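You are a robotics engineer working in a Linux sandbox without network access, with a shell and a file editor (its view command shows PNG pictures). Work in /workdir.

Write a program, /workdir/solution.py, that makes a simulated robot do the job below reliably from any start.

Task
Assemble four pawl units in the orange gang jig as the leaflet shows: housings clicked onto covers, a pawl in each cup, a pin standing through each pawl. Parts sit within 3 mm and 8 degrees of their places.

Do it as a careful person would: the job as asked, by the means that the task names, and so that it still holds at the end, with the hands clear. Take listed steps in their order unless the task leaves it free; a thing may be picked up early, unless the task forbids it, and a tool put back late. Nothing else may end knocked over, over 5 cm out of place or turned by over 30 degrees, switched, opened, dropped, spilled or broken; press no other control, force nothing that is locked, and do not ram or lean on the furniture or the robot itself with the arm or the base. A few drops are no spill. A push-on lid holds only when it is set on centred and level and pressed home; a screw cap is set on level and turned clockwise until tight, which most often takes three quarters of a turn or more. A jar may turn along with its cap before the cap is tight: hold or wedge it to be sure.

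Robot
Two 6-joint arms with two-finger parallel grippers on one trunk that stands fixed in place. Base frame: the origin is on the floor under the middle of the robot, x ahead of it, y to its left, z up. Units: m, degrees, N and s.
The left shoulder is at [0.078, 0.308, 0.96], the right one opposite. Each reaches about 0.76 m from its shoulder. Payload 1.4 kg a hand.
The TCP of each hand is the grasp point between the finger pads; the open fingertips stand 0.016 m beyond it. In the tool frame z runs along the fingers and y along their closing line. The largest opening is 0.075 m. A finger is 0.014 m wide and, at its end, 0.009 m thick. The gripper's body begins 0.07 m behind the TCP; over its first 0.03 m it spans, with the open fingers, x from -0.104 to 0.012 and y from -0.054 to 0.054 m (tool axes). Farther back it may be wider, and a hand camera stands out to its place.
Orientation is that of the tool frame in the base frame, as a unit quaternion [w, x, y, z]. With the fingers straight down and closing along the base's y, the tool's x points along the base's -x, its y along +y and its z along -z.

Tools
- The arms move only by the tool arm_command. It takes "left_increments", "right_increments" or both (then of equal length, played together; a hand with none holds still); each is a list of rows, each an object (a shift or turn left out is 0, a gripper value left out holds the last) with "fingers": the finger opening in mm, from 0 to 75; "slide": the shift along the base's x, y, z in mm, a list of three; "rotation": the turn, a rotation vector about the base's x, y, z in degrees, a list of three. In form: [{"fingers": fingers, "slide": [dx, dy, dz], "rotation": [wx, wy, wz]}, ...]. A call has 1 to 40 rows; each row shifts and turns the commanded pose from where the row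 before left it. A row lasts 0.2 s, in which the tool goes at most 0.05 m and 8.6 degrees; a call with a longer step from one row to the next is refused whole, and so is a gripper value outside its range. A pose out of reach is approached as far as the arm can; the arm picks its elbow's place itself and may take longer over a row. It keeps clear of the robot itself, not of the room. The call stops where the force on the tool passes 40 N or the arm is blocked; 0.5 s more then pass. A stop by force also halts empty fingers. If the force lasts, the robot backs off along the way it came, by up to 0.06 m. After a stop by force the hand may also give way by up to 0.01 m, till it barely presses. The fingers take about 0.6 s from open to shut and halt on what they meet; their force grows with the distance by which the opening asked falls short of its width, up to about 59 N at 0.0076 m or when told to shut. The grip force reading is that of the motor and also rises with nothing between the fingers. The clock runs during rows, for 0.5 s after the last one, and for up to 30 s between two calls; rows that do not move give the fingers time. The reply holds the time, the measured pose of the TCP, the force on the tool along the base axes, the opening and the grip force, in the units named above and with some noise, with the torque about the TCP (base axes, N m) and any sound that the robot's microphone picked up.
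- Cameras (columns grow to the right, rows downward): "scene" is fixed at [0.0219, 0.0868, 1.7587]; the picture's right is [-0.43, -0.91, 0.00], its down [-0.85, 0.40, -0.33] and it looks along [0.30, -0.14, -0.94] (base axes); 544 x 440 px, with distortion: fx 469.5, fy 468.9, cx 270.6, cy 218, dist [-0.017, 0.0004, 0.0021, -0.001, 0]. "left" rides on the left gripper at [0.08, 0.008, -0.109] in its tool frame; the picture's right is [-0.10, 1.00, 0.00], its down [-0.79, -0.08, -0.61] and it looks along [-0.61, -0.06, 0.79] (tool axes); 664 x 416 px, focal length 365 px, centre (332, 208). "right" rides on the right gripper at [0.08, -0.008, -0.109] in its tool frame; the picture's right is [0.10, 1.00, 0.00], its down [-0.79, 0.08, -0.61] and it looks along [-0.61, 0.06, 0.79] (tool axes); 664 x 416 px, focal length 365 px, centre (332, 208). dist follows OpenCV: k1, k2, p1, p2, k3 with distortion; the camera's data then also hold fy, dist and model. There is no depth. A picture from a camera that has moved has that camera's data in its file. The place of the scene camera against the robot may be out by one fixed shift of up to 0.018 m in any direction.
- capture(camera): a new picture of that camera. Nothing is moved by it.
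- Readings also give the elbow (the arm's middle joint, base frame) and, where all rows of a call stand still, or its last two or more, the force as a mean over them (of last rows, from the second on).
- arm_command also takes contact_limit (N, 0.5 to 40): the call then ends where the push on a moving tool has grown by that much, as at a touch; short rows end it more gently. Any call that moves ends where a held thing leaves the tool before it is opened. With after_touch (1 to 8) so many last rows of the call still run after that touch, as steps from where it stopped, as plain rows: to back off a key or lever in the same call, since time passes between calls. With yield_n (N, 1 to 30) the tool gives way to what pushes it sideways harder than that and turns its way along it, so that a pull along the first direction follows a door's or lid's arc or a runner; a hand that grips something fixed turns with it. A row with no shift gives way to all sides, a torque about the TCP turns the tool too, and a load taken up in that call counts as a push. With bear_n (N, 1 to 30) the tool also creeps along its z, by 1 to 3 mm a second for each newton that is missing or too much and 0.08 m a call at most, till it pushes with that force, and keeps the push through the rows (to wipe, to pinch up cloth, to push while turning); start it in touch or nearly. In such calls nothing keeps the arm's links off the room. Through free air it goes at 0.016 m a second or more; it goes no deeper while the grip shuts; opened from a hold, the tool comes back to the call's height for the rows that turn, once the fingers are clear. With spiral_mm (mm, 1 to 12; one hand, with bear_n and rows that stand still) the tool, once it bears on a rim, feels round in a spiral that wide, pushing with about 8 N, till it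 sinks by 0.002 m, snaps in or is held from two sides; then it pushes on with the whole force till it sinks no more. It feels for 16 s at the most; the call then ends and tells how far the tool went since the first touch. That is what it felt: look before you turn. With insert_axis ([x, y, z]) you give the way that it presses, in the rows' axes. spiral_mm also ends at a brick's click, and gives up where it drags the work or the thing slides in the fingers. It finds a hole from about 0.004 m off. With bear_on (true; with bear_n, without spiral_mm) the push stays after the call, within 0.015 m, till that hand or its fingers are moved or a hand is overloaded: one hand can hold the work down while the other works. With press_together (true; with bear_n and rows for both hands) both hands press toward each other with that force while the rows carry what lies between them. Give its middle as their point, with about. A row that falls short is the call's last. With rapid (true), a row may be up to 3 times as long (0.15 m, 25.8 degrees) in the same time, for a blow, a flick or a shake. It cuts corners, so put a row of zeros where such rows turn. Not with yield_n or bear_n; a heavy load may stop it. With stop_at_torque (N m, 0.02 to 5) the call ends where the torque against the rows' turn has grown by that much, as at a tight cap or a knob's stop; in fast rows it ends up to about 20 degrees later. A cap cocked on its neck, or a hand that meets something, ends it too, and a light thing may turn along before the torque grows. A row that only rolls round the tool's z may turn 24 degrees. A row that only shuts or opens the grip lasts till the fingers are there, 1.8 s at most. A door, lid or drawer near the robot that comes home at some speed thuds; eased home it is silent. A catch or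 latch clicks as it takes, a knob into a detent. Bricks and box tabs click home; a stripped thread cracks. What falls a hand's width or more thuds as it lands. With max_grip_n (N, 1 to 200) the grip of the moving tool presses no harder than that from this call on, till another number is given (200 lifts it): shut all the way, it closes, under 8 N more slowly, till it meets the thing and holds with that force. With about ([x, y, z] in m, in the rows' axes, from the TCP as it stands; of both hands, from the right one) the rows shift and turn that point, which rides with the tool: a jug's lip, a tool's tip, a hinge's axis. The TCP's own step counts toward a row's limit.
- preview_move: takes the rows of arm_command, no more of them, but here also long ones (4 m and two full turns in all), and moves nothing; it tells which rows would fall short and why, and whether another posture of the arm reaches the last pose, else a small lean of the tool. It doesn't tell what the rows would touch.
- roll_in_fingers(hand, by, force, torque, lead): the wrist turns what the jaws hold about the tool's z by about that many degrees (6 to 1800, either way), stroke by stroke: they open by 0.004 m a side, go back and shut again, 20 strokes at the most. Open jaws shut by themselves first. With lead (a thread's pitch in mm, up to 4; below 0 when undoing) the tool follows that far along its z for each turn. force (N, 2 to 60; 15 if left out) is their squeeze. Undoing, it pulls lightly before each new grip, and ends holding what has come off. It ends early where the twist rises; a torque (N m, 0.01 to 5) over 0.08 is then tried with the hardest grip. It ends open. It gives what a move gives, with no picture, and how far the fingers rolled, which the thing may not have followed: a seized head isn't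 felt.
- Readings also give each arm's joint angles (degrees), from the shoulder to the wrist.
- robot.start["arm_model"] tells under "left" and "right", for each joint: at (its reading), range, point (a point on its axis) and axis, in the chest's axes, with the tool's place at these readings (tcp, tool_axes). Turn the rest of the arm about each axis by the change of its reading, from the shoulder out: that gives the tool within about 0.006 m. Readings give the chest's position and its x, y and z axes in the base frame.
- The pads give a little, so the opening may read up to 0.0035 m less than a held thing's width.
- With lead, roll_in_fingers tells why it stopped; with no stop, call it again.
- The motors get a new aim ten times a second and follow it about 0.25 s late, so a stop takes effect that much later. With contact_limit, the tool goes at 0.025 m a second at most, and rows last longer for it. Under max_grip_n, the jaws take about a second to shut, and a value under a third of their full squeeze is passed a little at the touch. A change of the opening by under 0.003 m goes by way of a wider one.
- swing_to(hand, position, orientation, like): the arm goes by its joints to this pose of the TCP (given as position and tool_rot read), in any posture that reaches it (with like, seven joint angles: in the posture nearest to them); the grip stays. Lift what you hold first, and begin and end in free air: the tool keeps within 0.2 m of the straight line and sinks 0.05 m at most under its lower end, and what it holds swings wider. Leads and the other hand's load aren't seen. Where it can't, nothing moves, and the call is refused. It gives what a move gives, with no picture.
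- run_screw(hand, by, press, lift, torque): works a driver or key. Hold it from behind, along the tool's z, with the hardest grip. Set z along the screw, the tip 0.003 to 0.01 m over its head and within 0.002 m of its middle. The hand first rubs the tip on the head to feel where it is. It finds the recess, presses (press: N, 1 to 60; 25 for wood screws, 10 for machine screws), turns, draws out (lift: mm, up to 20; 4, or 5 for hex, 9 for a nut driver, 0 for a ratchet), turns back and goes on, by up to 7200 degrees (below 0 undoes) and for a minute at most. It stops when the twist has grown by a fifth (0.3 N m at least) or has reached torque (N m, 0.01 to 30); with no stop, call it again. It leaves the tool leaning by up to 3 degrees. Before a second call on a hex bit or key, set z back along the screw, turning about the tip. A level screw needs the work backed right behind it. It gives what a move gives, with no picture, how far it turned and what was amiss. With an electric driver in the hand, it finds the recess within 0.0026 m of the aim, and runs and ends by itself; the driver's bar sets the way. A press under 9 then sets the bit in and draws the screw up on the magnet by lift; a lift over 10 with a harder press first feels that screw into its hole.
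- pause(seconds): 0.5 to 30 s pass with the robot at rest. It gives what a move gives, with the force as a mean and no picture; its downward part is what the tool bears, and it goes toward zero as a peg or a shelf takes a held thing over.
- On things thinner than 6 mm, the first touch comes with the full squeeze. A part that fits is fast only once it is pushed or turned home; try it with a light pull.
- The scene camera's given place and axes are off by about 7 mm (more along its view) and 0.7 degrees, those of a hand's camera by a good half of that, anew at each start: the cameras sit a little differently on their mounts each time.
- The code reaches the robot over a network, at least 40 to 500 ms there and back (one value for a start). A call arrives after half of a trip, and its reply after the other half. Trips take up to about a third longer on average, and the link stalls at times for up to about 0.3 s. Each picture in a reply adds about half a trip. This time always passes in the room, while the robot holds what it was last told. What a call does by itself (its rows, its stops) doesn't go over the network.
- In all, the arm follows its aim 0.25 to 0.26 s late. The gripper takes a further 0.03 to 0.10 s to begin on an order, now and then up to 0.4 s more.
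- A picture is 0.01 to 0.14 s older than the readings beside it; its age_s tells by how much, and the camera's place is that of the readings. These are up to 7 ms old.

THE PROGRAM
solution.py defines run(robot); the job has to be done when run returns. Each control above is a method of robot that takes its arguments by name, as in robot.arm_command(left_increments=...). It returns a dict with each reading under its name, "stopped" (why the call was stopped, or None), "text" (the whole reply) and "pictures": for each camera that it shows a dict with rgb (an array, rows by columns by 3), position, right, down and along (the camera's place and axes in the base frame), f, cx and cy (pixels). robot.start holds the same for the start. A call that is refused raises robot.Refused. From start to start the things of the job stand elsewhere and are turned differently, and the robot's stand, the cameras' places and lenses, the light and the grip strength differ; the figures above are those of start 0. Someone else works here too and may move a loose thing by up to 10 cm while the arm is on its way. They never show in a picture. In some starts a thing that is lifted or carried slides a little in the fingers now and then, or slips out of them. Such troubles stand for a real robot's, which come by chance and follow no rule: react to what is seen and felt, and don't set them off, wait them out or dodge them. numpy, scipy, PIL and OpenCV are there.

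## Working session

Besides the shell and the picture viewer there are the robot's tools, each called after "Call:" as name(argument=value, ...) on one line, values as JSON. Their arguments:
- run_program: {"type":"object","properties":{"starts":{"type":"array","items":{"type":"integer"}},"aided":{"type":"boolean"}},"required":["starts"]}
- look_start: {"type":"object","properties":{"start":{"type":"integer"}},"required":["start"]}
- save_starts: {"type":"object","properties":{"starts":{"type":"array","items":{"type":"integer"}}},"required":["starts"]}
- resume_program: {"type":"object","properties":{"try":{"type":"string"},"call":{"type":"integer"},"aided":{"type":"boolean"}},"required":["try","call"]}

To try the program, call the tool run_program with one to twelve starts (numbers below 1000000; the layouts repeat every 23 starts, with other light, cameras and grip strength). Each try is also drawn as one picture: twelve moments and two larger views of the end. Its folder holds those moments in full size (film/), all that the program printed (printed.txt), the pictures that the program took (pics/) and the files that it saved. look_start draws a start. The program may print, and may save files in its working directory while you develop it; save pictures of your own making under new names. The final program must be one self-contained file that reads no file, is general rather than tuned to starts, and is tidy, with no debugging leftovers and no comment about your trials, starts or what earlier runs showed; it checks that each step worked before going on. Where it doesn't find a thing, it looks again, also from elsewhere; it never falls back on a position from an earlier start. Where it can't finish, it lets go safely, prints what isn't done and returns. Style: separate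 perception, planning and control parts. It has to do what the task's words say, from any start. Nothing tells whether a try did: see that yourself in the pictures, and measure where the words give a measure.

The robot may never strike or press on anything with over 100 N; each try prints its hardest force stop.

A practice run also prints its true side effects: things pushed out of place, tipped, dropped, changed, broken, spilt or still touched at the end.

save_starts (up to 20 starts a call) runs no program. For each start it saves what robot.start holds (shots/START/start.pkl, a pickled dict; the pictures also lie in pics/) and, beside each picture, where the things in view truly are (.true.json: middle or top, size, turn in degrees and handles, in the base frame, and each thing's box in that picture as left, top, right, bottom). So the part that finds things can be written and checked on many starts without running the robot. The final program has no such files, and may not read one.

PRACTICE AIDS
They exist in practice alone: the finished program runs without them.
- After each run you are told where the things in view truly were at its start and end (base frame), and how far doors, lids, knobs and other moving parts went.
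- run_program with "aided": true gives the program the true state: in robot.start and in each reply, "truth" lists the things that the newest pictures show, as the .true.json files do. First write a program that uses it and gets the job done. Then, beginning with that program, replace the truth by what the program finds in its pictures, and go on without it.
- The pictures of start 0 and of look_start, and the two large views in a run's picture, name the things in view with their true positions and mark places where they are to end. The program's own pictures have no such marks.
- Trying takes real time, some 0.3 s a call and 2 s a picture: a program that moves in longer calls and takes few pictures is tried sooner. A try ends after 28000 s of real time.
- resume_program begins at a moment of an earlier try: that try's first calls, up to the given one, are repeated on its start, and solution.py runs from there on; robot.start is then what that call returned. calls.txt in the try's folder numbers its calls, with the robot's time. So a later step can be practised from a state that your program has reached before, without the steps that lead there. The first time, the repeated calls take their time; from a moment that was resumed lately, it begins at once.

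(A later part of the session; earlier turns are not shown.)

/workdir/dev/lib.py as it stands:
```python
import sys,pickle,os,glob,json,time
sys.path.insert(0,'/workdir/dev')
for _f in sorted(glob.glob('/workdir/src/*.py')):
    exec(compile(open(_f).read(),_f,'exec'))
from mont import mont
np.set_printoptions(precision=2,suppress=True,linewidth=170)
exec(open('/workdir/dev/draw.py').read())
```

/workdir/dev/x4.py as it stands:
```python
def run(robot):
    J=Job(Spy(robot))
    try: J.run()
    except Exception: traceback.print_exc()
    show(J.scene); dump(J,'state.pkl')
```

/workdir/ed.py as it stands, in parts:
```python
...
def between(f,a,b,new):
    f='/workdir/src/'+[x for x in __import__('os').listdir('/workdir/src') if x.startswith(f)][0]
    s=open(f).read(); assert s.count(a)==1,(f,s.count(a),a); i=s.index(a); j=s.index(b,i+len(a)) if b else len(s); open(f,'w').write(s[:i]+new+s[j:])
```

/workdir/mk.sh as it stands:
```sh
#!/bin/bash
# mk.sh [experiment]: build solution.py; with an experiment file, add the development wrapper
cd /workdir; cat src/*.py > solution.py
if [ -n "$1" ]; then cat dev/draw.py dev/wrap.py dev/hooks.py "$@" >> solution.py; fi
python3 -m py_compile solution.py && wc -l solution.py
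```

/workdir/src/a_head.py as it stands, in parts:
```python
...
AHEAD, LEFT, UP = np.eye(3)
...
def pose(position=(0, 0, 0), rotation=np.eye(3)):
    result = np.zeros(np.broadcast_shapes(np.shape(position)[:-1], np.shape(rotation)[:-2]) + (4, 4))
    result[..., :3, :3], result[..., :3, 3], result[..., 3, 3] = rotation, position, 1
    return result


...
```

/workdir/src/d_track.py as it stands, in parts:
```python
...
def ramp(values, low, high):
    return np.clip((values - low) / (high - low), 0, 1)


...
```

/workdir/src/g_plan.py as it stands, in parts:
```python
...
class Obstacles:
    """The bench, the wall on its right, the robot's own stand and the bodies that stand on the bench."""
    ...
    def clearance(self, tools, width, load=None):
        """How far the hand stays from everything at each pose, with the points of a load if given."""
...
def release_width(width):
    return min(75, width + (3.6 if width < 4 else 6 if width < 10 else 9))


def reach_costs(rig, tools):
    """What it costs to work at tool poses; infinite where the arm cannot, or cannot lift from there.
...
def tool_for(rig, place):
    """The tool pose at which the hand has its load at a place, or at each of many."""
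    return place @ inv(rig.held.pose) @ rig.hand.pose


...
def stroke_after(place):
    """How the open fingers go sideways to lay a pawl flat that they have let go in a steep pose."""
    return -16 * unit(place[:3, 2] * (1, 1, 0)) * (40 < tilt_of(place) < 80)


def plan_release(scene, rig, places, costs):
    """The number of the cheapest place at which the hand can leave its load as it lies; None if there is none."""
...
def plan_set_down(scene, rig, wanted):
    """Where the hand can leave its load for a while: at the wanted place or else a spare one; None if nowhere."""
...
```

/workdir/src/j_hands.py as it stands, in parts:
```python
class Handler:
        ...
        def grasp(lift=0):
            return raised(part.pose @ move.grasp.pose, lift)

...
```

```bash
cd /workdir && cat src/h_arm.py src/i_job.py
```

```text
# ============================================================================
# Control
# ============================================================================

class Trouble(Exception):
    """A step did not work out; the job goes on from what is seen next."""


class Lag:
    """How far the joints rest behind their command.

    Its terms are an offset of the commanded pose as it is reckoned here, each joint's friction, and
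    the friction's growth with load. The robot scatters each call's command anew.
    """

    SCATTER = spread(0.55, 0.13)

    def __init__(self, chain):
        self.chain = chain
        self.terms = np.r_[np.zeros(6), 0.16, 0.18, 0.22, 0.22, 0.25, 0.2, 0, 0.024, np.zeros(4)] * DEG
        self.cov = np.diag(np.repeat([0, 0.06 * DEG, 0.008 * DEG], 6) ** 2)
        self.doubt(0.2, 0.05)

    def doubt(self, shift, angle):
        self.cov[:6, :6] += spread(shift, angle)

    def causes(self, joints, directions):
        return np.c_[np.linalg.inv(self.chain.jacobian(joints)), np.diag(directions),
                     np.diag(directions * np.abs(self.chain.loads(joints)))]

    def predict(self, joints, directions):
        """The lag of joints that have moved in the given directions; with none, the middle of their friction."""
        return self.causes(joints, directions) @ self.terms

    def learn(self, joints, steps, lags):
        """Takes in the lags of the joints that have clearly moved."""
        moved = np.abs(steps) > 0.5 * DEG
        causes = self.causes(joints, np.sign(steps))[moved]
        noise = causes[:, :6] @ self.SCATTER @ causes[:, :6].T + (0.08 * DEG) ** 2 * np.eye(len(causes))
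        gain = self.cov @ causes.T @ np.linalg.inv(causes @ self.cov @ causes.T + noise)
        self.terms += gain @ np.clip(lags[moved] - causes @ self.terms, -DEG, DEG)
        self.cov -= gain @ causes @ self.cov
        self.doubt(0.03, 0.01)


class Arm:
    """Moves one hand to true poses, making up for the soft joints."""

    SHOULDER, WRIST = 1, [3, 4]
    SETTLE = [{}] * 3

    def __init__(self, robot, scene, side):
        self.robot, self.scene, self.side, self.rig = robot, scene, side, scene.rigs[side]
        self.aim = self.sent = tool_pose(robot.start, side)
        self.lag, self.parked, self.snaps, self.gripped = Lag(self.rig.chain), False, 0, 0.0

    def command(self, rows, **options):
        try:
            reply = self.robot.arm_command(**{self.side + "_increments": rows}, **options)
        except self.robot.Refused as refusal:
            self.aim = self.sent
            raise Trouble("a move was refused: %s" % refusal) from refusal
        self.sent = self.aim
        self.rig.read(reply)
        self.snaps += "snap" in reply["text"]
        if reply["stopped"] or "out of reach" in reply["text"]:
            self.aim = self.sent = tool_pose(reply, self.side)
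            self.lag.doubt(3, 0.5)
            raise Trouble("the arm was stopped: %s" % (reply["stopped"] or "out of reach"))
        return reply

    def lost_hold(self):
        return self.rig.width < max(self.gripped - 2.5, 0.9)

    def look(self):
        return self.scene.observe(self.side, self.robot.capture(camera=self.side)["pictures"][self.side])

    def aim_for(self, joints, directions):
        return self.rig.chain.forward(joints + self.lag.predict(joints, directions))

    def nudge(self, steps, rows=(), **options):
        """Moves some joints a little, and leaves the others in the middle of their friction."""
        self.command(self.rows_to(self.aim_for(self.rig.joints + steps, np.sign(steps))) + list(rows), **options)

    def fingers(self, width, **options):
        self.nudge(np.zeros(6), [*self.SETTLE, {"fingers": float(width)}], **options)

    def carry(self, tool, **options):
        """Shuts the fingers, goes to a pose close by and opens them, all in one call so that the hand doesn't stray."""
        end, shut, opened = self.posture_for(tool), {"fingers": 0.0}, {"fingers": float(self.rig.width)}
        rows = [*self.rows_to(self.aim_for(self.rig.joints, np.zeros(6))), *self.SETTLE, shut, {}]
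        self.command([*rows, *self.rows_along(end, True, 7), *self.SETTLE, opened], **options)

    def path(self, end, straight, pace):
        """Postures from here to `end` that start and stop gently, at most `pace` millimetres apart."""
        chain, start = self.rig.chain, self.rig.joints
        first, last = chain.forward(start), chain.forward(end)
        for count in itertools.count(3):
            shares = np.sin(np.linspace(0, np.pi / 2, count + 1))[:, None] ** 2
            postures = start + shares * (end - start)
            if straight:
                turns = Rotation.from_rotvec(shares * rotvec(inv(first) @ last)).as_matrix()
                line = chain.inverse(pose(first[:3, 3] + shares * (last - first)[:3, 3], first[:3, :3] @ turns))
                postures += np.nan_to_num(line - line[0] - shares * (line[-1] - line[0]))
            tools = chain.forward(postures)
            steps = inv(tools[:-1]) @ tools[1:]
            if np.linalg.norm(steps[:, :3, 3], axis=1).max() < pace \
                    and np.linalg.norm(rotvec(steps), axis=1).max() < min(7.2, pace / 3) * DEG:
                return postures[1:]

    def posture_for(self, tool):
        posture = self.rig.posture(tool)
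        if not self.rig.chain.slack(posture) > 0.5:
            raise Trouble("a pose is out of reach")
        return posture

    def directions_to(self, end):
        return np.sign(end - self.rig.joints) * (np.abs(end - self.rig.joints) > 0.04 * DEG)

    def move(self, tool, straight=True, pace=15, touching=False):
        """Goes to a pose. A move that may end `touching` something tells nothing of the joints' lag."""
        start, end = self.rig.joints, self.posture_for(tool)
        rows, commanded = self.rows_along(end, straight, pace), end + self.lag.predict(end, self.directions_to(end))
        self.parked = False
        for first in range(0, len(rows), 39):
            reply = self.command(rows[first:first + 39] + [{}])
        if not touching:
            self.lag.learn(end, end - start, commanded - self.rig.joints)
        return reply

    def rows_along(self, end, straight, pace):
        """Rows that bring the joints to a posture."""
        directions = self.directions_to(end)
        return [row for posture in self.path(end, straight, pace)
                for row in self.rows_to(self.aim_for(posture, directions))]

    def rows_to(self, aim):
        """Rows that take the commanded pose to a new one, in the robot's own smallest steps."""
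        slide, rotation = (aim - self.aim)[:3, 3], rotvec(aim @ inv(self.aim)) / DEG
        count = int(max(np.linalg.norm(slide) / 49, np.linalg.norm(rotation) / 8.5)) + 1
        slide, rotation = np.round(slide / count, 1), np.round(rotation / count, 2)
        self.aim = pose(self.aim[:3, 3] + count * slide, rot(count * rotation * DEG) @ self.aim[:3, :3])
        return [{"slide": slide.tolist(), "rotation": rotation.tolist()} for _ in range(count)]

    def shift(self, offset, rows=1):
        """Shifts the commanded pose as it stands, so that each joint keeps its lag."""
        self.command([row for _ in range(rows) for row in self.rows_to(pose(offset / rows) @ self.aim)])

    def levers(self, point):
        """How far a point of the tool shifts with each joint."""
        return self.rig.chain.jacobian(self.rig.links(self.rig.joints), point)[:3]

    def centre(self, target, point, across):
        """Turns the wrist till the shoulder alone would swing a point of the tool within `across` of a target."""
        tries = 0
        for _ in range(12):
            levers, miss = self.levers(point), target - apply(self.rig.tool(), point)
            wrist = np.linalg.solve(levers[:, [self.SHOULDER, *self.WRIST]], miss)[1:]
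            offs = np.abs(wrist) * np.linalg.norm(levers[:, self.WRIST], axis=0)
            if np.linalg.norm(offs) < across or tries > 5:
                break
            steps, before = np.zeros(6), self.rig.joints
            steps[self.WRIST] = (offs > 0.6 * across) * (0.7 * wrist + 0.05 * DEG * tries * np.sign(wrist))
            self.nudge(steps)
            tries = 0 if (self.rig.joints - before) @ unit(steps) > 0.06 * DEG else tries + 1

    def swing(self, level, point, along):
        """Moves the shoulder alone till a point of the tool is within `along` of a level.

        Returns whether it got there; where something holds it up, it stays in light touch with that.
        """
        lead = 0.0
        for _ in range(14):
            miss = level - apply(self.rig.tool(), point)[2]
            if abs(miss) < along or lead > 3.5:
                break
            self.nudge(np.eye(6)[self.SHOULDER] * (0.6 * miss + lead * np.sign(miss)) / self.levers(point)[2, self.SHOULDER])
            left = level - apply(self.rig.tool(), point)[2]
            lead = 0.0 if abs(left - miss) > 0.7 else lead + 0.25 + lead / 2
        return lead <= 3.5

    def creep(self, tool, point, across, along):
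        """Brings a point of the tool to within `across` and `along` the vertical of where a pose has it.

        Each joint's friction makes a short move by all of them stray, so wrist and shoulder take
        turns. Returns whether nothing held the hand up.
        """
        target, centred = apply(tool, point), False
        for _ in range(10):
            height = apply(self.rig.tool(), point)[2] - target[2]
            if abs(height) < along + 0.3 * centred:
                if centred:
                    break
                self.centre(target + height * UP, point, across)
                centred = True
            else:
                drop = height / np.ceil(abs(height) / 3.5)
                if not centred:
                    self.centre(target + (height - drop / 2) * UP, point, max(across, 0.8))
                if not self.swing(target[2] + height - drop, point, along if drop == height else 1.5):
                    return False
        return True

    def travel(self, tool, fingers=None):
        """Goes to a pose over and around whatever is in the way."""
        tools = plan_transit(self.scene, self.rig, tool)
        if tools is None:
            raise Trouble("no clear way was found")
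        for waypoint in tools:
            far = np.linalg.norm((waypoint - self.rig.tool())[:2, 3]) > 10 or apart(waypoint, self.rig.tool())[1] > 5
            self.move(waypoint, not far, 42 if far else 25)
        if fingers is not None and abs(fingers - self.rig.width) > 1:
            self.fingers(fingers)

    def park(self):
        if not self.parked:
            self.travel(parking_pose(self.scene, self.rig))
            self.parked = True


class Lookout:
    """Takes the cameras to where they are needed, and finds things."""

    # The hand's yaw and tilt for a series of pictures from different directions.
    ANGLES = ((0, -10), (50, 10), (-50, 10), (0, 25), (85, -5), (-85, -5), (25, 0))

    def __init__(self, robot):
        self.scene = Scene(robot.start)
        self.arms = {side: Arm(robot, self.scene, side) for side in SIDES}
        self.leads, self.rounds = collections.defaultdict(list), 0

    def use(self, side):
        """An arm, once the other one is out of its way."""
        for other in self.arms.values():
            if other.side != side:
                other.park()
        return self.arms[side]

    def view(self, target, distance, **wishes):
        """A picture of a point, by whichever arm can take it best; None if neither can."""
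        plans = {side: plan_view(self.scene, rig, target, distance, **wishes) for side, rig in self.scene.rigs.items()}
        side = min(plans, key=lambda side: plans[side][0] + 3 * self.arms[side].parked
                   - self.scene.rigs[side].outward * target[1] / 100)
        return self.view_from(side, plans[side][1])

    def view_from(self, side, tool):
        if tool is None:
            return None
        arm = self.use(side)
        if plan_transit(self.scene, arm.rig, tool) is None:
            return None
        arm.travel(tool, fingers=75)
        return arm.look()

    def close_views(self, target, distance, count, first=0):
        """Pictures of a point from several directions."""
        views = []
        for yaw, tilt in np.roll(self.ANGLES, -first, 0)[:count]:
            seen_along = [unit(target - view.pose[:3, 3]) for view in views]
            views += filter(None, [self.view(target, distance, yaw=yaw, tilt=tilt, avoid=seen_along)])
        return views

    def lacks(self, *kinds):
        return any(len(self.scene.all(kind)) < (len(STATIONS) if kind in PARTS else 1) for kind in kinds)

    def sweep(self, places, distance, yaw=0, kinds=None):
        """Looks at places (x, y to the arm's own side) with each arm; given kinds, only while one is lacking."""
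        for side, rig in self.scene.rigs.items():
            for x, y in places:
                if kinds is None or self.lacks(*kinds):
                    target = np.array([x, rig.outward * y, 0])
                    view = self.view_from(side, plan_view(self.scene, rig, target, distance, rig.outward * yaw)[1])
                    if view:
                        discover(self.scene, view)

    def survey(self):
        """Finds the fixtures, covers and housings, and notes where the small parts should be."""
        scene = self.scene
        for arm in self.arms.values():
            discover(scene, arm.look())
        self.sweep(((340, 380), (340, 60), (480, 120), (500, 380), (660, 330), (660, 60)), 340)
        if not scene.one("leaflet"):
            discover_leaflet(scene, scene.views)
        self.search_bench("jig", "strip", "rack", "cover", "housing")
        if self.lacks("jig", "strip", "rack"):
            raise Trouble("the jig, the pawls' strip or the pins' rack was not found")
        self.leads["pawl"] = [apply(scene.one("strip").pose, (-5, y, 10)) for y in (-40, 40)]
        for y in SLOTS:
            scene.put_on(Body("pin", None), scene.one("rack"), flat_pose(0, y, RACK_FLOOR), spread(0.3, (1.5, 1.5, 0)))

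    def search_bench(self, *kinds):
        for yaw in (-40, 40):
            self.sweep(grid((300, 450, 600, 740), (0, 220, 440)), 280, yaw + 15 * (self.rounds % 3), kinds)

    def search_around(self, kind, place):
        if kind == "pawl":
            discover_pawls(self.scene, self.close_views(place, 185, 3, self.rounds), place, 110)
        elif kind == "pin":
            discover_pins(self.scene, self.close_views(place, 185, 2, self.rounds))
        else:
            for yaw, tilt in np.roll(self.ANGLES, -self.rounds, 0)[:3]:
                view = self.lacks(kind) and self.view(place * (1, 1, 0), 300, yaw=yaw, tilt=tilt)
                if view:
                    discover(self.scene, view)

    def search(self, kind, widely):
        """Looks for the unknown parts of a kind where they were last seen or should be, or else all over."""
        leads, self.leads[kind] = self.leads[kind], []
        for place in leads:
            if self.lacks(kind):
                self.search_around(kind, place)
        if not (widely and self.lacks(kind)):
            return
        self.rounds += 1
        if kind == "pawl":
            strip, jig = self.scene.one("strip"), self.scene.one("jig")
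            places = [*grid(range(290, 720, 140), range(-420, 600, 140), [10]), jig.pose[:3, 3] + 26 * UP]
            places.sort(key=lambda place: np.linalg.norm(place - [strip.middle, *leads][-1]))
            for place in [*leads, *apply(strip.pose, grid([0], SLOTS, [10])), *places]:
                if self.lacks(kind):
                    self.search_around(kind, place)
        elif kind == "pin":
            for place in apply(self.scene.one("rack").pose, grid([0], SLOTS, [20])):
                if self.lacks(kind):
                    self.search_around(kind, place)
        else:
            self.search_bench(kind)

    def lose(self, part):
        """Forgets a part, and notes where to look for it."""
        self.leads[part.kind].append(part.middle if part.middle[2] < 70 else part.middle * (1, 1, 0) + 10 * UP)
        self.scene.forget(part)

    def check_doubts(self):
        """Has a good look at each loose part that the latest pictures did not show where it was."""
        for part in [part for part in self.scene.standing() if part.missable and part.misses > 1]:
            views = self.close_views(part.middle, 185 if part.small else 260, 2)
            if views and not any(view.scores.get(part, (0, 0))[0] > part.least_share + 0.1 for view in views):
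                self.lose(part)
            part.misses = 0
```

```bash
cd /workdir && cat src/j_hands.py
```

```text
class Handler:
    """Picks parts up and sets them down, steering by the hand's camera."""

    HOVER = {"cover": 45, "housing": 45, "pawl": 32, "pin": 32}
    GRIP = {"cover": 25, "housing": 30, "pawl": 25, "pin": 45}
    # Where a part is aimed on each try, in millimetres along and across the pads.
    SEARCH = ((0, 0), (0, 0), (0.9, 0), (-0.9, 0), (0, 0.7), (0, -0.7), (1.7, 0), (-1.7, 0), (0, 0))

    def __init__(self, lookout):
        self.lookout, self.scene = lookout, lookout.scene

    def watch(self, arm, touched=(), force=0.3):
        """Takes a picture, allowing that the load and the bodies that it may have touched have moved."""
        if arm.rig.held:
            if arm.lost_hold():
                raise Trouble("the %s has left the fingers" % arm.rig.held.kind)
            self.scene.stir(arm.rig, force * np.array([0.3, 0.1, 0.3]), force * np.array([0.5, 1.5, 0.5]))
        for body in touched:
            self.scene.belief.loosen(body, force ** 2 * spread(0.6, (1.2, 1.2, 4 if body.small else 2)))
        return arm.look()

    def steer(self, arm, wanted, point, across, along, touched=()):
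        """Brings a point of the tool to where `wanted`, the tool's pose by the newest picture, has it."""
        for _ in range(4):
            miss = apply(arm.rig.tool(), point) - apply(wanted(), point)
            if np.linalg.norm(miss[:2]) < across and abs(miss[2]) < along:
                return
            free = arm.creep(wanted(), point, 0.8 * across, 0.8 * along)
            self.watch(arm, touched)
            if not free:
                return

    def confirm(self, arm, part):
        """Takes a picture, which must show a part where it is thought to be."""
        share, length = arm.look().scores.get(part, (0, 0))
        if part.missable and share < part.least_share and length > 30:
            self.lookout.lose(part)
            raise Trouble("a %s is not where it was" % part.kind)

    def hover(self, part, move):
        """Brings the open hand over a part."""
        arm = self.lookout.use(move.side)
        arm.travel(raised(part.pose @ move.grasp.pose, self.HOVER[part.kind]), approach_width(move.grasp.width))
        self.confirm(arm, part)
        return arm

    def straddle(self, arm, part, move, across, along):
        """Lowers the open fingers round a part."""
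        def grasp(lift=0):
            return raised(part.pose @ move.grasp.pose, lift)

        arm.move(grasp(12 if part.small else 18), pace=7)
        self.confirm(arm, part)
        arm.move(grasp(3 if part.small else 1.5), pace=7)
        arm.look()
        self.steer(arm, grasp, FINGERTIP * UP, across, along)

    def grip(self, part, move, suits):
        """Closes the hand on a part, and does so again while the grip is shallow or isn't one that `suits`."""
        arm = self.hover(part, move)
        rig = arm.rig
        for last_try in (False, False, True):
            self.straddle(arm, part, move, *((1.3, 1.0) if part.small else (1.8, 1.6)))
            arm.fingers(0, max_grip_n=self.GRIP[part.kind])
            rig.unsettle(0.3)
            if rig.width > 1 and abs(rig.width - move.grasp.width + 1) < (2.2 if part.small else 3.5):
                self.scene.grab(rig, part, move.grasp)
                arm.gripped = rig.width
                self.watch(arm)
                shortfall = -(inv(move.grasp.settled) @ tool_for(rig, np.eye(4)))[2, 3]
                if last_try or shortfall < (2 if part.small else 3.5) and suits(rig):
                    return arm
                self.scene.let_go(rig, 0.5, 2)
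            self.scene.belief.loosen(part, spread(0.7, 2))
            arm.fingers(approach_width(move.grasp.width))
        self.lookout.lose(part)
        raise Trouble("the fingers did not get hold of a %s" % part.kind)

    def twist(self, pawl, move, angle):
        """Turns a pawl where it sits."""
        arm = self.hover(pawl, move)
        self.straddle(arm, pawl, move, 0.7, 0.9)
        turned = pawl.pose @ flat_pose(0, 0, 0, angle)
        arm.carry(turned @ inv(pawl.pose) @ arm.rig.tool(), max_grip_n=self.GRIP["pawl"])
        arm.rig.unsettle(0.3)
        pawl.pose = turned
        self.lift(arm, self.HOVER["pawl"])
        return arm

    def lift(self, arm, height):
        for tool in drawn_back(arm.rig, arm.rig.tool(), (0, 5, 12, 25, 50), height)[:1]:
            arm.move(tool, pace=8)

    def pick(self, part, move, suits):
        arm = self.grip(part, move, suits)
        self.lift(arm, self.HOVER[part.kind])
        self.watch(arm)
        return arm

    def line_up(self, arm, place, across, touched):
        """Brings the load to the pose that `place` gives by the newest picture."""
        rig = arm.rig
        if np.any(np.greater(apart(tool_for(rig, place()), rig.tool()), (30, 15))):
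            arm.travel(tool_for(rig, raised(place(), 22)))
            self.watch(arm, touched)
        for _ in range(2):
            arm.move(tool_for(rig, raised(place(), 1)), pace=7)
            self.watch(arm, touched)
            if np.all(np.less(apart(tool_for(rig, place()), rig.tool()), (5, 2.5))):
                break
        self.steer(arm, lambda: tool_for(rig, place()), foot_of(rig), across, 2, touched)

    def sink(self, arm, place, across, touched):
        """Lowers the load to a pose, or till it touches, and looks."""
        rig = arm.rig
        if rig.held.small:
            arm.creep(tool_for(rig, place), foot_of(rig), across, 0.7)
        else:
            arm.move(tool_for(rig, raised(place, -1.5)), pace=4, touching=True)
        rig.unsettle(0.5)
        self.watch(arm, touched, 1)

    def aims(self, arm, tries):
        """Small shifts of a pose, one for each try."""
        for offset in self.SEARCH[:tries]:
            yield pose(arm.rig.tool()[:3, :2] @ offset * (1, 1, 0) * (1 if arm.rig.held.small else 1.5))

    def lower(self, arm, place, entry, across, play, touched=(), tries=6):
        """Lines the load up at the height `entry` over its place, and brings it down to within `play` of that."""
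        for shift in self.aims(arm, tries):
            self.line_up(arm, lambda: shift @ raised(place(), entry), across, touched)
            self.sink(arm, shift @ place(), across, touched)
            height = (load_pose(arm.rig) - place())[2, 3]
            if height < play and tilt_of(inv(place()) @ load_pose(arm.rig)) < 8:
                return True
            self.lift(arm, max(entry - height, 0) + 6)
            self.watch(arm, touched, 1)
        return False

    def thread(self, arm, place, pawl, housing):
        """Leads a pin through a pawl's bore, and with the pawl on into the hole in the cup's floor."""
        rig, mouth, touched = arm.rig, SEATS["pawl"] + PAWL_HEIGHT - SEATS["pin"], (pawl, housing)

        def bore(height):
            hub = apply(pawl.pose, PAWL_HEIGHT * UP) - place()[:3, 3]
            return pose(0.75 * hub * (1, 1, 0) + height * UP) @ place()

        def floor_hole(height):
            return raised(place(), height)

        def depth():
            return mouth - (inv(place()) @ load_pose(rig))[2, 3]

        def entered():
            return depth() > 3 and np.hypot(*(load_pose(rig) - bore(0))[:2, 3]) < 2.6

        def sight():
            """Holds the tip on the camera's sight line to the hub, against whose dark it shows."""
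            for below in (2.5, 6, -1):
                eye = inv(rig.held.pose)[:3, 3]
                self.line_up(arm, lambda: bore(mouth - below) @ pose((5 + below) * eye / eye[2]), 2.5, touched)
                if rig.held in self.scene.views[-1].scores:
                    return

        def probe(hole, start, end, along):
            self.steer(arm, lambda: tool_for(rig, shift @ hole(start)), foot_of(rig), 0.75, along, touched)
            self.sink(arm, shift @ hole(end), 0.75, touched)
            self.scene.rest_tip(pawl, (0, PAWL_HEIGHT))

        for shift in self.aims(arm, len(self.SEARCH)):
            if not entered():
                sight()
                probe(bore, mouth + 3, mouth - 5.5, 1.3)
            if entered():
                probe(floor_hole, mouth - 6, -0.8, 2.2)
                if entered() and depth() > mouth - 3:
                    return True
            arm.creep(raised(rig.tool(), depth() - (6 if entered() else -4)), foot_of(rig), 1.5, 1.2)
            self.watch(arm, touched, 1)
        return False

    def press(self, arm):
        """Bears down on the load, and harder as long as it hasn't snapped home."""
        rest, snaps = arm.aim, arm.snaps
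        for needed, depth in ((True, 13), (True, 13), (False, 12), (False, 10)):
            if needed or arm.snaps == snaps:
                arm.shift(-depth * UP, 6)
        arm.shift((rest - arm.aim)[:3, 3], 4)

    def release(self, arm, stroke=np.zeros(3)):
        """Opens the hand, and draws it up and away, after a stroke if one is given."""
        rig, part = arm.rig, arm.rig.held
        self.scene.let_go(rig, 1, 3)
        arm.fingers(release_width(rig.grasp.width) + 2 * (part.kind == "pin"))
        rig.unsettle(0.3)
        if stroke.any():
            arm.move(pose(stroke - 1.5 * UP) @ rig.tool(), pace=3, touching=True)
        self.lift(arm, self.HOVER[part.kind])

    def shove(self, pawl, stroke):
        arm, planned = self.lookout.use(stroke.side), pawl.middle

        def at(tool, lift=0):
            return pose(pawl.middle - planned + lift * UP) @ tool

        arm.travel(at(stroke.start, 30), 0)
        self.confirm(arm, pawl)
        arm.move(at(stroke.start, 3), pace=7)
        arm.look()
        self.steer(arm, lambda: at(stroke.start), stroke.edge, 2, 0.9)
        self.lookout.lose(pawl)
        arm.shift((stroke.end - stroke.start)[:3, 3], 8)
        self.lift(arm, 30)
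```

```bash
cd /workdir && cat src/k_job.py
```

```text
class Job:
    """Builds the units in the leaflet's order: all covers, all housings, all pawls, all pins."""

    # How high over its seat a part is lined up, how exactly, and how near to the seat it must then come down.
    ENTRIES = {"cover": (24, 1.4, 2.5), "housing": (17, 1.2, 4), "pawl": (9.5, 0.7, 1.8)}
    # How far a part may end from its seat: sideways and in height (mm), in tilt and in yaw (degrees).
    TOLERANCES = {"cover": (2.6, 1.8, 4, 6.5), "housing": (2.6, 1.5, 4, 6.5), "pawl": (2.7, 1.6, 7, 180),
                  "pin": (2.7, 2.6, 9, 180)}

    def __init__(self, robot):
        self.lookout = Lookout(robot)
        self.scene, self.handler = self.lookout.scene, Handler(self.lookout)
        self.units, self.twists = [{} for _ in STATIONS], collections.Counter()
        self.shunned = []

    def seat(self, kind, station):
        jig = self.scene.one("jig").pose
        if kind in ("cover", "housing"):
            return jig @ flat_pose(*STATIONS[station], SEATS[kind])
        housing = self.units[station]["housing"].pose
        return housing @ flat_pose(*CUP, SEATS[kind], yaw_of(inv(housing) @ jig) / 2)

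    def sits_well(self, part, station):
        offset = inv(self.seat(part.kind, station)) @ part.pose
        errors = np.hypot(*offset[:2, 3]), offset[2, 3], tilt_of(offset), yaw_of(offset)
        return np.all(np.abs(errors) <= self.TOLERANCES[part.kind])

    def open_stations(self, kind):
        """The stations that are ready for a part of this kind."""
        return [station for station, unit in enumerate(self.units) if set(unit) == set(PARTS[:PARTS.index(kind)])]

    def free_stations(self, kind, own=None):
        """The open stations at which no loose part of this kind lies, other than one's `own`."""
        others = [part for part in self.loose(kind) if part is not own]
        return [station for station in self.open_stations(kind)
                if all(apart(other.pose, self.seat(kind, station))[0] > 30 for other in others)]

    def crooked_stations(self):
        """The stations whose pawl sits well, but is turned too far from the jig or from its housing."""
        def crooked(unit):
            turns = [yaw_of(inv(body.pose) @ unit["pawl"].pose) for body in (self.scene.one("jig"), unit["housing"])]
            return np.abs(turns).max() > max(6.3 if "pin" in unit else 5.3, np.ptp(turns) / 2 + 2.5)

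        return [station for station, unit in enumerate(self.units) if "pawl" in unit and crooked(unit)]

    def loose(self, kind):
        return [part for part in self.scene.all(kind) if part.loose]

    def goals(self, part):
        """The ways to leave a part at a free station: (station, pose from the seat), pose and cost of each."""
        ways = [(np.eye(4), 0)]
        if part.kind == "pawl":
            ways = [(pose(drop * UP), (drop / 2.5) ** 2) for drop in (1, 1.8, 2.6, 3.4, 4.2)]
        elif part.kind == "pin":
            ways = [(flat_pose(0, 0, 0, yaw), 0) for yaw in range(0, 360, 15)]
        rows = [((station, way), self.seat(part.kind, station) @ way, cost)
                for station in self.free_stations(part.kind, part) for way, cost in ways]
        return [np.array([row[k] for row in rows], object if k == 0 else float) for k in range(3)]

    def fetch(self, kind):
        """Takes up a loose part and returns the arm and the planned move, or else shoves a pawl."""
        jig = self.scene.one("jig")
        parts = sorted(self.loose(kind), key=lambda part: (part.middle[2] < 30, tilt_of(part.pose) > 12,
                                                           np.linalg.norm(part.middle - jig.middle)))
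        for part in parts:
            _, places, costs = self.goals(part)
            move = len(places) and plan_move(self.scene, part, places, costs, self.shunned)
            if move:
                self.shunned.append((move.side, part.pose @ move.grasp.pose))
                return self.handler.pick(part, move, lambda rig: not move.direct or plan_release(
                    self.scene, rig, places, costs) is not None), move
        if kind == "pawl" and any(self.shove(part, swerves=range(0, 360, 30), depth=5.5) for part in parts):
            return None
        raise Trouble("no %s can be picked up" % kind)

    def shove(self, pawl, **how):
        stroke = plan_shove(self.scene, pawl, self.shunned, **how)
        if stroke:
            self.shunned.append((stroke.side, stroke.start))
            self.handler.shove(pawl, stroke)
        return bool(stroke)

    def set_down(self, arm, wanted=None):
        """Leaves the load at a place on the way, or at any spare place."""
        part, place = arm.rig.held, plan_set_down(self.scene, arm.rig, wanted)
        if place is None:
            raise Trouble("there is no place to leave the %s" % part.kind)
        self.handler.lower(arm, lambda: place, *((13, 0.8, 3) if part.kind == "pin" else (6, 2.5, 4)), tries=3)
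        self.handler.release(arm, stroke_after(place))
        if part.kind == "pawl":
            self.lookout.lose(part)
        else:
            arm.look()

    def insert(self, arm, station, way):
        """Brings the load into its seat; returns whether it got there."""
        kind, unit, snaps = arm.rig.held.kind, self.units[station], arm.snaps

        def place():
            return self.seat(kind, station) @ way

        if kind == "pin":
            return self.handler.thread(arm, place, unit["pawl"], unit["housing"])
        entry, across, play = self.ENTRIES[kind]
        for _ in range(3):
            if not self.handler.lower(arm, place, entry - way[2, 3], across, play, list(unit.values())[-1:]):
                return False
            if kind == "housing":
                self.handler.press(arm)
            if kind != "housing" or arm.snaps > snaps:
                return True
            self.handler.lift(arm, entry)
            self.handler.watch(arm, unit.values(), 1)
        return False

    def deliver(self, arm, move):
        part = arm.rig.held
        labels, places, costs = self.goals(part)
        index = plan_release(self.scene, arm.rig, places, costs) if move.direct else None
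        if index is None:
            return self.set_down(arm, None if move.direct else move.goal)
        station, way = labels[index]
        if not self.insert(arm, station, way):
            raise Trouble("a %s did not go into its place" % part.kind)
        self.handler.release(arm)
        self.units[station][part.kind] = part
        self.examine(station, ["pin", "pawl"] if part.kind == "pin" else [part.kind], arm)

    def find_again(self, kind, station, dropped, views):
        """Finds a part afresh near its seat, in the given pictures and in more from other sides; else None."""
        small = shape_of(kind).small
        noise = spread(0.7, (2, 2, 6)) if small else spread(1.5, 3)
        for count, group in zip((3, 5), dropped_poses(kind, dropped)):
            if small and len(views) < count:
                target = apply(self.seat(kind, station), 12 * UP)
                views += self.lookout.close_views(target, 165, count - len(views), len(views))
            seat = self.seat(kind, station)
            found = views and self.scene.adopt(views, [(kind, seat @ guess, noise) for guess in group],
                                               *((0.68, 40) if kind == "pin" else (0.55, 60)))
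            if not found and kind == "pin" and shank_shows(views, seat):
                found = Body(kind, seat)
                self.scene.put(found, seat, noise)
            if found:
                return found
        return None

    def enter(self, part, station):
        """Counts a part to its unit if it sits well. A pawl does however it is turned, and always under a pin."""
        unit = self.units[station]
        if "pin" in unit or self.sits_well(part, station):
            unit[part.kind], part.loose = part, False
            unit["cover"].buried = "housing" in unit

    def examine(self, station, kinds, arm=None):
        """Checks a station's topmost parts, first with the arm that has just let go there."""
        unit, views = self.units[station], []
        for kind in kinds:
            part = unit.pop(kind)
            dropped = inv(self.seat(kind, station)) @ part.pose
            self.scene.forget(part)
            if arm and not views:
                views.append(self.handler.watch(arm, [body for body in unit.values() if not body.buried], 1))
            found = self.find_again(kind, station, dropped, views)
            if "pin" in unit and not found:
                found = part
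                self.scene.put(part, self.seat(kind, station) @ dropped, spread(0.7, 3))
            if found:
                self.enter(found, station)
            else:
                self.lookout.leads[kind].append(self.seat(kind, station)[:3, 3])
        for kind in set(kinds) - set(unit):
            raise Trouble("a %s does not sit well" % kind)

    def twist(self, station):
        """Turns a pawl right in its cup."""
        pawl = self.units[station]["pawl"]
        self.twists[station] += 1
        start, angle = raised(pawl.pose, 1), np.clip(yaw_of(inv(pawl.pose) @ self.seat("pawl", station)), -25, 25)
        move = Router(self.scene, pawl, start, [start @ flat_pose(0, 0, 0, angle)], 0, (), self.shunned).first_move()
        if not move:
            raise Trouble("a pawl cannot be turned in its cup")
        self.shunned.append((move.side, start @ move.grasp.pose))
        self.examine(station, ["pawl"], self.handler.twist(pawl, move, angle))

    def take_stock(self, kind):
        """Looks for what has gone astray, and all over if no part of this kind is at hand."""
        self.lookout.check_doubts()
        for station in self.free_stations("pin"):
            pin = self.lookout.lacks("pin") and self.find_again("pin", station, np.eye(4), [])
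            if pin:
                self.enter(pin, station)
        for other in PARTS[:max(2, PARTS.index(kind) + 1)]:
            self.lookout.search(other, widely=other == kind and not self.loose(kind))

    def recover(self):
        """Frees both hands: a part that has slipped out is given up for lost, one that is still held is set down."""
        for arm in self.lookout.arms.values():
            rig, part = arm.rig, arm.rig.held
            if part:
                arm.command([{}] * 4)
            if part and arm.lost_hold():
                self.scene.let_go(rig, 1, 3)
                self.lookout.lose(part)
            if not rig.held and rig.tool()[2, 3] < 100:
                arm.fingers(min(75, rig.width + 6))
            if rig.tool()[2, 3] < 100:
                self.handler.lift(arm, 40)
            if rig.held:
                self.handler.watch(arm, force=2)
                self.set_down(arm)

    def advance(self, kind):
        """Takes one step toward a part of this kind at each station; returns whether there was one to take."""
        crooked = [station for station in self.crooked_stations()
                   if self.twists[station] < (12 if "pin" in self.units[station] else 7)]
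        if any(rig.held for rig in self.scene.rigs.values()):
            self.recover()
        elif crooked:
            self.twist(crooked[0])
        elif self.open_stations(kind):
            self.take_stock(kind)
            fetched = self.open_stations(kind) and self.fetch(kind)
            if fetched:
                self.deliver(*fetched)
        else:
            return False
        return True

    def repeat(self, step, tries):
        """Repeats a step while it returns true or runs into trouble, but not into the same one again and again."""
        troubles = collections.Counter()
        for _ in range(tries):
            try:
                if not step():
                    return
                troubles.clear()
            except Trouble as trouble:
                print("Trouble: %s." % trouble)
                troubles[str(trouble)] += 1
                if step != self.recover:
                    self.repeat(self.recover, 3)
                if troubles[str(trouble)] > 3:
                    return

    def assemble(self):
        for kind in PARTS:
            self.repeat(functools.partial(self.advance, kind), 32)

    def report(self):
        for station, unit in enumerate(self.units):
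            missing = [kind for kind in PARTS if kind not in unit]
            if missing:
                print("Not done: station %d lacks its %s." % (station + 1, ", ".join(missing)))
        for station in self.crooked_stations():
            print("Not done: the pawl at station %d is turned wrongly." % (station + 1))

    def run(self):
        self.repeat(self.lookout.survey, 3)
        if not self.lookout.lacks("jig", "strip", "rack"):
            self.assemble()
            for station, unit in enumerate(self.units):
                if "pin" in unit:
                    self.repeat(functools.partial(self.examine, station, ["pin", "pawl"]), 1)
            self.assemble()
        self.repeat(self.recover, 3)
        for arm in self.lookout.arms.values():
            self.repeat(arm.park, 3)
        self.report()


def run(robot):
    Job(robot).run()
```

```bash
cd /workdir && cat ed.py && cat > tmp/e6.py <<'EOF'
from ed import *
between('g_plan','def plan_release(','def plan_set_down(','''def plan_release(scene, rig, places, costs):
    """The number of the best place at which the hand can leave its load as it lies; None if there is none."""
    tools, obstacles = tool_for(rig, places), Obstacles(scene)
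    costs, best, least = costs + reach_costs(rig, tools), None, np.inf
    for index in np.argsort(costs)[:150]:
        if costs[index] >= least:
            break
        way = pose([np.zeros(3), *(stroke_after(places[index]) + np.outer((0, 8, 22), UP))]) @ tools[index]
        room = obstacles.clearance(way, release_width(rig.grasp.width - 0.8)).min()
        cost = costs[index] + 2 * ramp(room, 2, 0)
        if room > 0 and cost < least:
            best, least = index, cost
    return best


''')
EOF
PYTHONPATH=. python3 tmp/e6.py && sed -n '/^def plan_release/,/^def plan_set_down/p' src/g_plan.py && ./mk.sh dev/x4.py && export OMP_NUM_THREADS=1 OPENBLAS_NUM_THREADS=1 && time python3 dev/dry.py 4 0 2>&1 | tail -5; grep -c COLLIDE tmp/dry/4_0/log.txt; grep COLLIDE tmp/dry/4_0/log.txt | head
```

```text
def sub(f,a,b):
    f='/workdir/src/'+[x for x in __import__('os').listdir('/workdir/src') if x.startswith(f)][0]
    s=open(f).read(); assert s.count(a)==1,(f,s.count(a),a); open(f,'w').write(s.replace(a,b))
def between(f,a,b,new):
    f='/workdir/src/'+[x for x in __import__('os').listdir('/workdir/src') if x.startswith(f)][0]
    s=open(f).read(); assert s.count(a)==1,(f,s.count(a),a); i=s.index(a); j=s.index(b,i+len(a)) if b else len(s); open(f,'w').write(s[:i]+new+s[j:])
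def plan_release(scene, rig, places, costs):
    """The number of the best place at which the hand can leave its load as it lies; None if there is none."""
    tools, obstacles = tool_for(rig, places), Obstacles(scene)
    costs, best, least = costs + reach_costs(rig, tools), None, np.inf
    for index in np.argsort(costs)[:150]:
        if costs[index] >= least:
            break
        way = pose([np.zeros(3), *(stroke_after(places[index]) + np.outer((0, 8, 22), UP))]) @ tools[index]
        room = obstacles.clearance(way, release_width(rig.grasp.width - 0.8)).min()
        cost = costs[index] + 2 * ramp(room, 2, 0)
        if room > 0 and cost < least:
            best, least = index, cost
    return best


def plan_set_down(scene, rig, wanted):
2905 solution.py
4 0 X 547 ry -100 done [4, 4, 4, 4] calls 701 t 1046 cpu 114 grips 18 shove 0 coll 3 moved 0 | 
3
[538 803s] COLLIDE right -1.2 [310.  86.  77.] w 3.9
[539 804s] COLLIDE right -1.7 [310.  86.  77.] w 3.9
[541 806s] COLLIDE right -1.7 [310.  86.  77.] w 12.9
real	1m58.020s
user	1m54.221s
sys	0m2.133s
```

```bash
cd /workdir && grep -n "^\[5[23][0-9] \|^\[54[0-4] " tmp/dry/4_0/log.txt | cut -c1-220 | tail -50; sed -n 1,200p dev/dry.py | grep -n "COLLIDE" -B12 -A3
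```

```text
544:[526 792s] creep True n 10 from [-0.2 -0.1  9.1] to [-0.5 -0.5  0.4]
545:[527 792s] look right 0.0s shift [0. 0.] lea0.90/100 jig0.90/100 str0.90/100 rac0.90/100 pin0.90/100 pin0.90/100 pin0.90/100 cov0.90/100 cov0.90/100 cov0.90/100 cov0.90/100 hou0.90/100 hou0.90/100 hou0.90/100 hou0.90
546:[527 792s] DOWN [-0.5 -0.5  0.4] yaw -0.2 tilt 1.5 inhand [ 5.8  0.4 36.5] w 3.9
547:[527 792s] REST [-0.5 -0.5  4.4] -> [-0.5 -0.5  4.4]
548:[538 803s] COLLIDE right -1.2 [310.  86.  77.] w 3.9
549:[539 804s] COLLIDE right -1.7 [310.  86.  77.] w 3.9
550:[540 805s] creep True n 13 from [-0.6 -0.4 10.7] to [-0.6 -0.4  0.5]
551:[541 806s] look right 0.0s shift [0. 0.] lea0.90/100 jig0.90/100 str0.90/100 rac0.90/100 pin0.90/100 pin0.90/100 pin0.90/100 cov0.90/100 cov0.90/100 cov0.90/100 cov0.90/100 hou0.90/100 hou0.90/100 hou0.90/100 hou0.90
552:[541 806s] DOWN [-0.6 -0.4  0.5] yaw -0.2 tilt 1.6 inhand [ 5.8  0.4 36.5] w 3.9
553:[541 806s] REST [-0.5 -0.5 -5.8] -> [-0.5 -0.5 -5.8]
554:[541 806s] COLLIDE right -1.7 [310.  86.  77.] w 12.9
555:[542 807s] fingers 12.9 12.9 jitter [0. 0. 0.]
556:[543 810s] move r [310.   86.  108.8] by 32.0 err [-0.01 -0.03  0.02] rot [ 0. -0. -0.] F [0, 0, 0] w 12.9
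557:[544 810s] look right 0.0s shift [0. 0.] lea0.90/100 jig0.90/100 str0.90/100 rac0.90/100 pin0.90/100 pin0.90/100 cov0.90/100 cov0.90/100 cov0.90/100 cov0.90/100 hou0.90/100 hou0.90/100 hou0.90/100 hou0.90/100 paw0.90
102-            for row in k.get(side+'_increments',[]):
103-                assert np.linalg.norm(row.get('slide',0))<=50 and np.linalg.norm(row.get('rotation',0))<=8.6 and len(k[side+'_increments'])<=40
104-                s.T[side]=pose(s.T[side][:3,3]+row.get('slide',0),rot(np.radians(row.get('rotation',[0,0,0])))@s.T[side][:3,:3]); s.t+=0.2
105-                qc=ch.posture(s.T[side])
106-                if not (np.isfinite(qc).all() and (qc>ch.limits[0]).all() and (qc<ch.limits[1]).all()):
107-                    r['text']='out of reach'; s.T[side]=ch.forward(s.q[side]); break
108-                f=np.array([0.16,0.18+0.024*abs(ch.loads(qc)[1]),0.22,0.22,0.25,0.2])*DEG
109-                s.q[side]=np.clip(s.q[side],qc-f,qc+f); qs.append(s.q[side])
110-                if 'fingers' in row: s.w[side]=row['fingers'] or W['width']
111-            if qs:
112-                rig=sc.rigs[side]; tools=rig.rough_tools(np.array(qs)); ob=Obstacles(sc,[W.get('part')]+([p for p in sc.all('pin')] if W.get('part') and W['part'].kind=='pawl' and not W['part'].loose else []))
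113-                c=ob.clearance(tools,s.w[side])
114:                if c.min()<-0.3 or c.min()<=0.01: log('COLLIDE',side,round(float(c.min()),1),tools[c.argmin()][:3,3].round(),'w',round(s.w[side],1))
115-            T=ch.forward(s.q[side]); r[side+'_position']=T[:3,3]/1000; r[side+'_tool_rot']=np.roll(Rotation.from_matrix(T[:3,:3]).as_quat(),1)
116-            r[side+'_joint angles']=np.insert(s.q[side]/DEG,2,0); r[side+'_width']=s.w[side]/1000; r[side+'_wrist_force']=r[side+'_wrist_torque']=[0,0,0]
117-        s.t+=0.8; r['time']=s.t; return r
--
120-class Stop(Exception): pass
121-def _stop(s,*a):
122-    W['tr']=W.get('tr',0)+1
123-    if W['tr']>int(os.environ.get('MAXT',7)): raise Stop()
124-hook(Trouble,'__init__',None,_stop)
125-J=W['job']=Job(Spy(Robot()))
126-import io,contextlib; out=io.StringIO()
127-with contextlib.redirect_stdout(out):
128-    try: J.run()
129-    except Stop: print('STOPPED')
130-    except Exception: traceback.print_exc(file=out)
131-L=open('log.txt').read()
132:print(lay,seed,'X',round(X),'ry',round(ry),'done',[len(u) for u in J.units],'calls',_N['calls'],'t',round(_N['t']),'cpu',round(time.process_time()-t0),'grips',L.count('] GRIP '),'shove',L.count('SHOVE'),'coll',L.count('COLLIDE'),'moved',L.count('MOVED'),'|',out.getvalue().replace('\n',' ')[-400:],flush=True)
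133-J.scene.views=[]; J.lookout.arms={}; 
134-with open('end.pkl','wb') as f: _P(f).dump(J)
```

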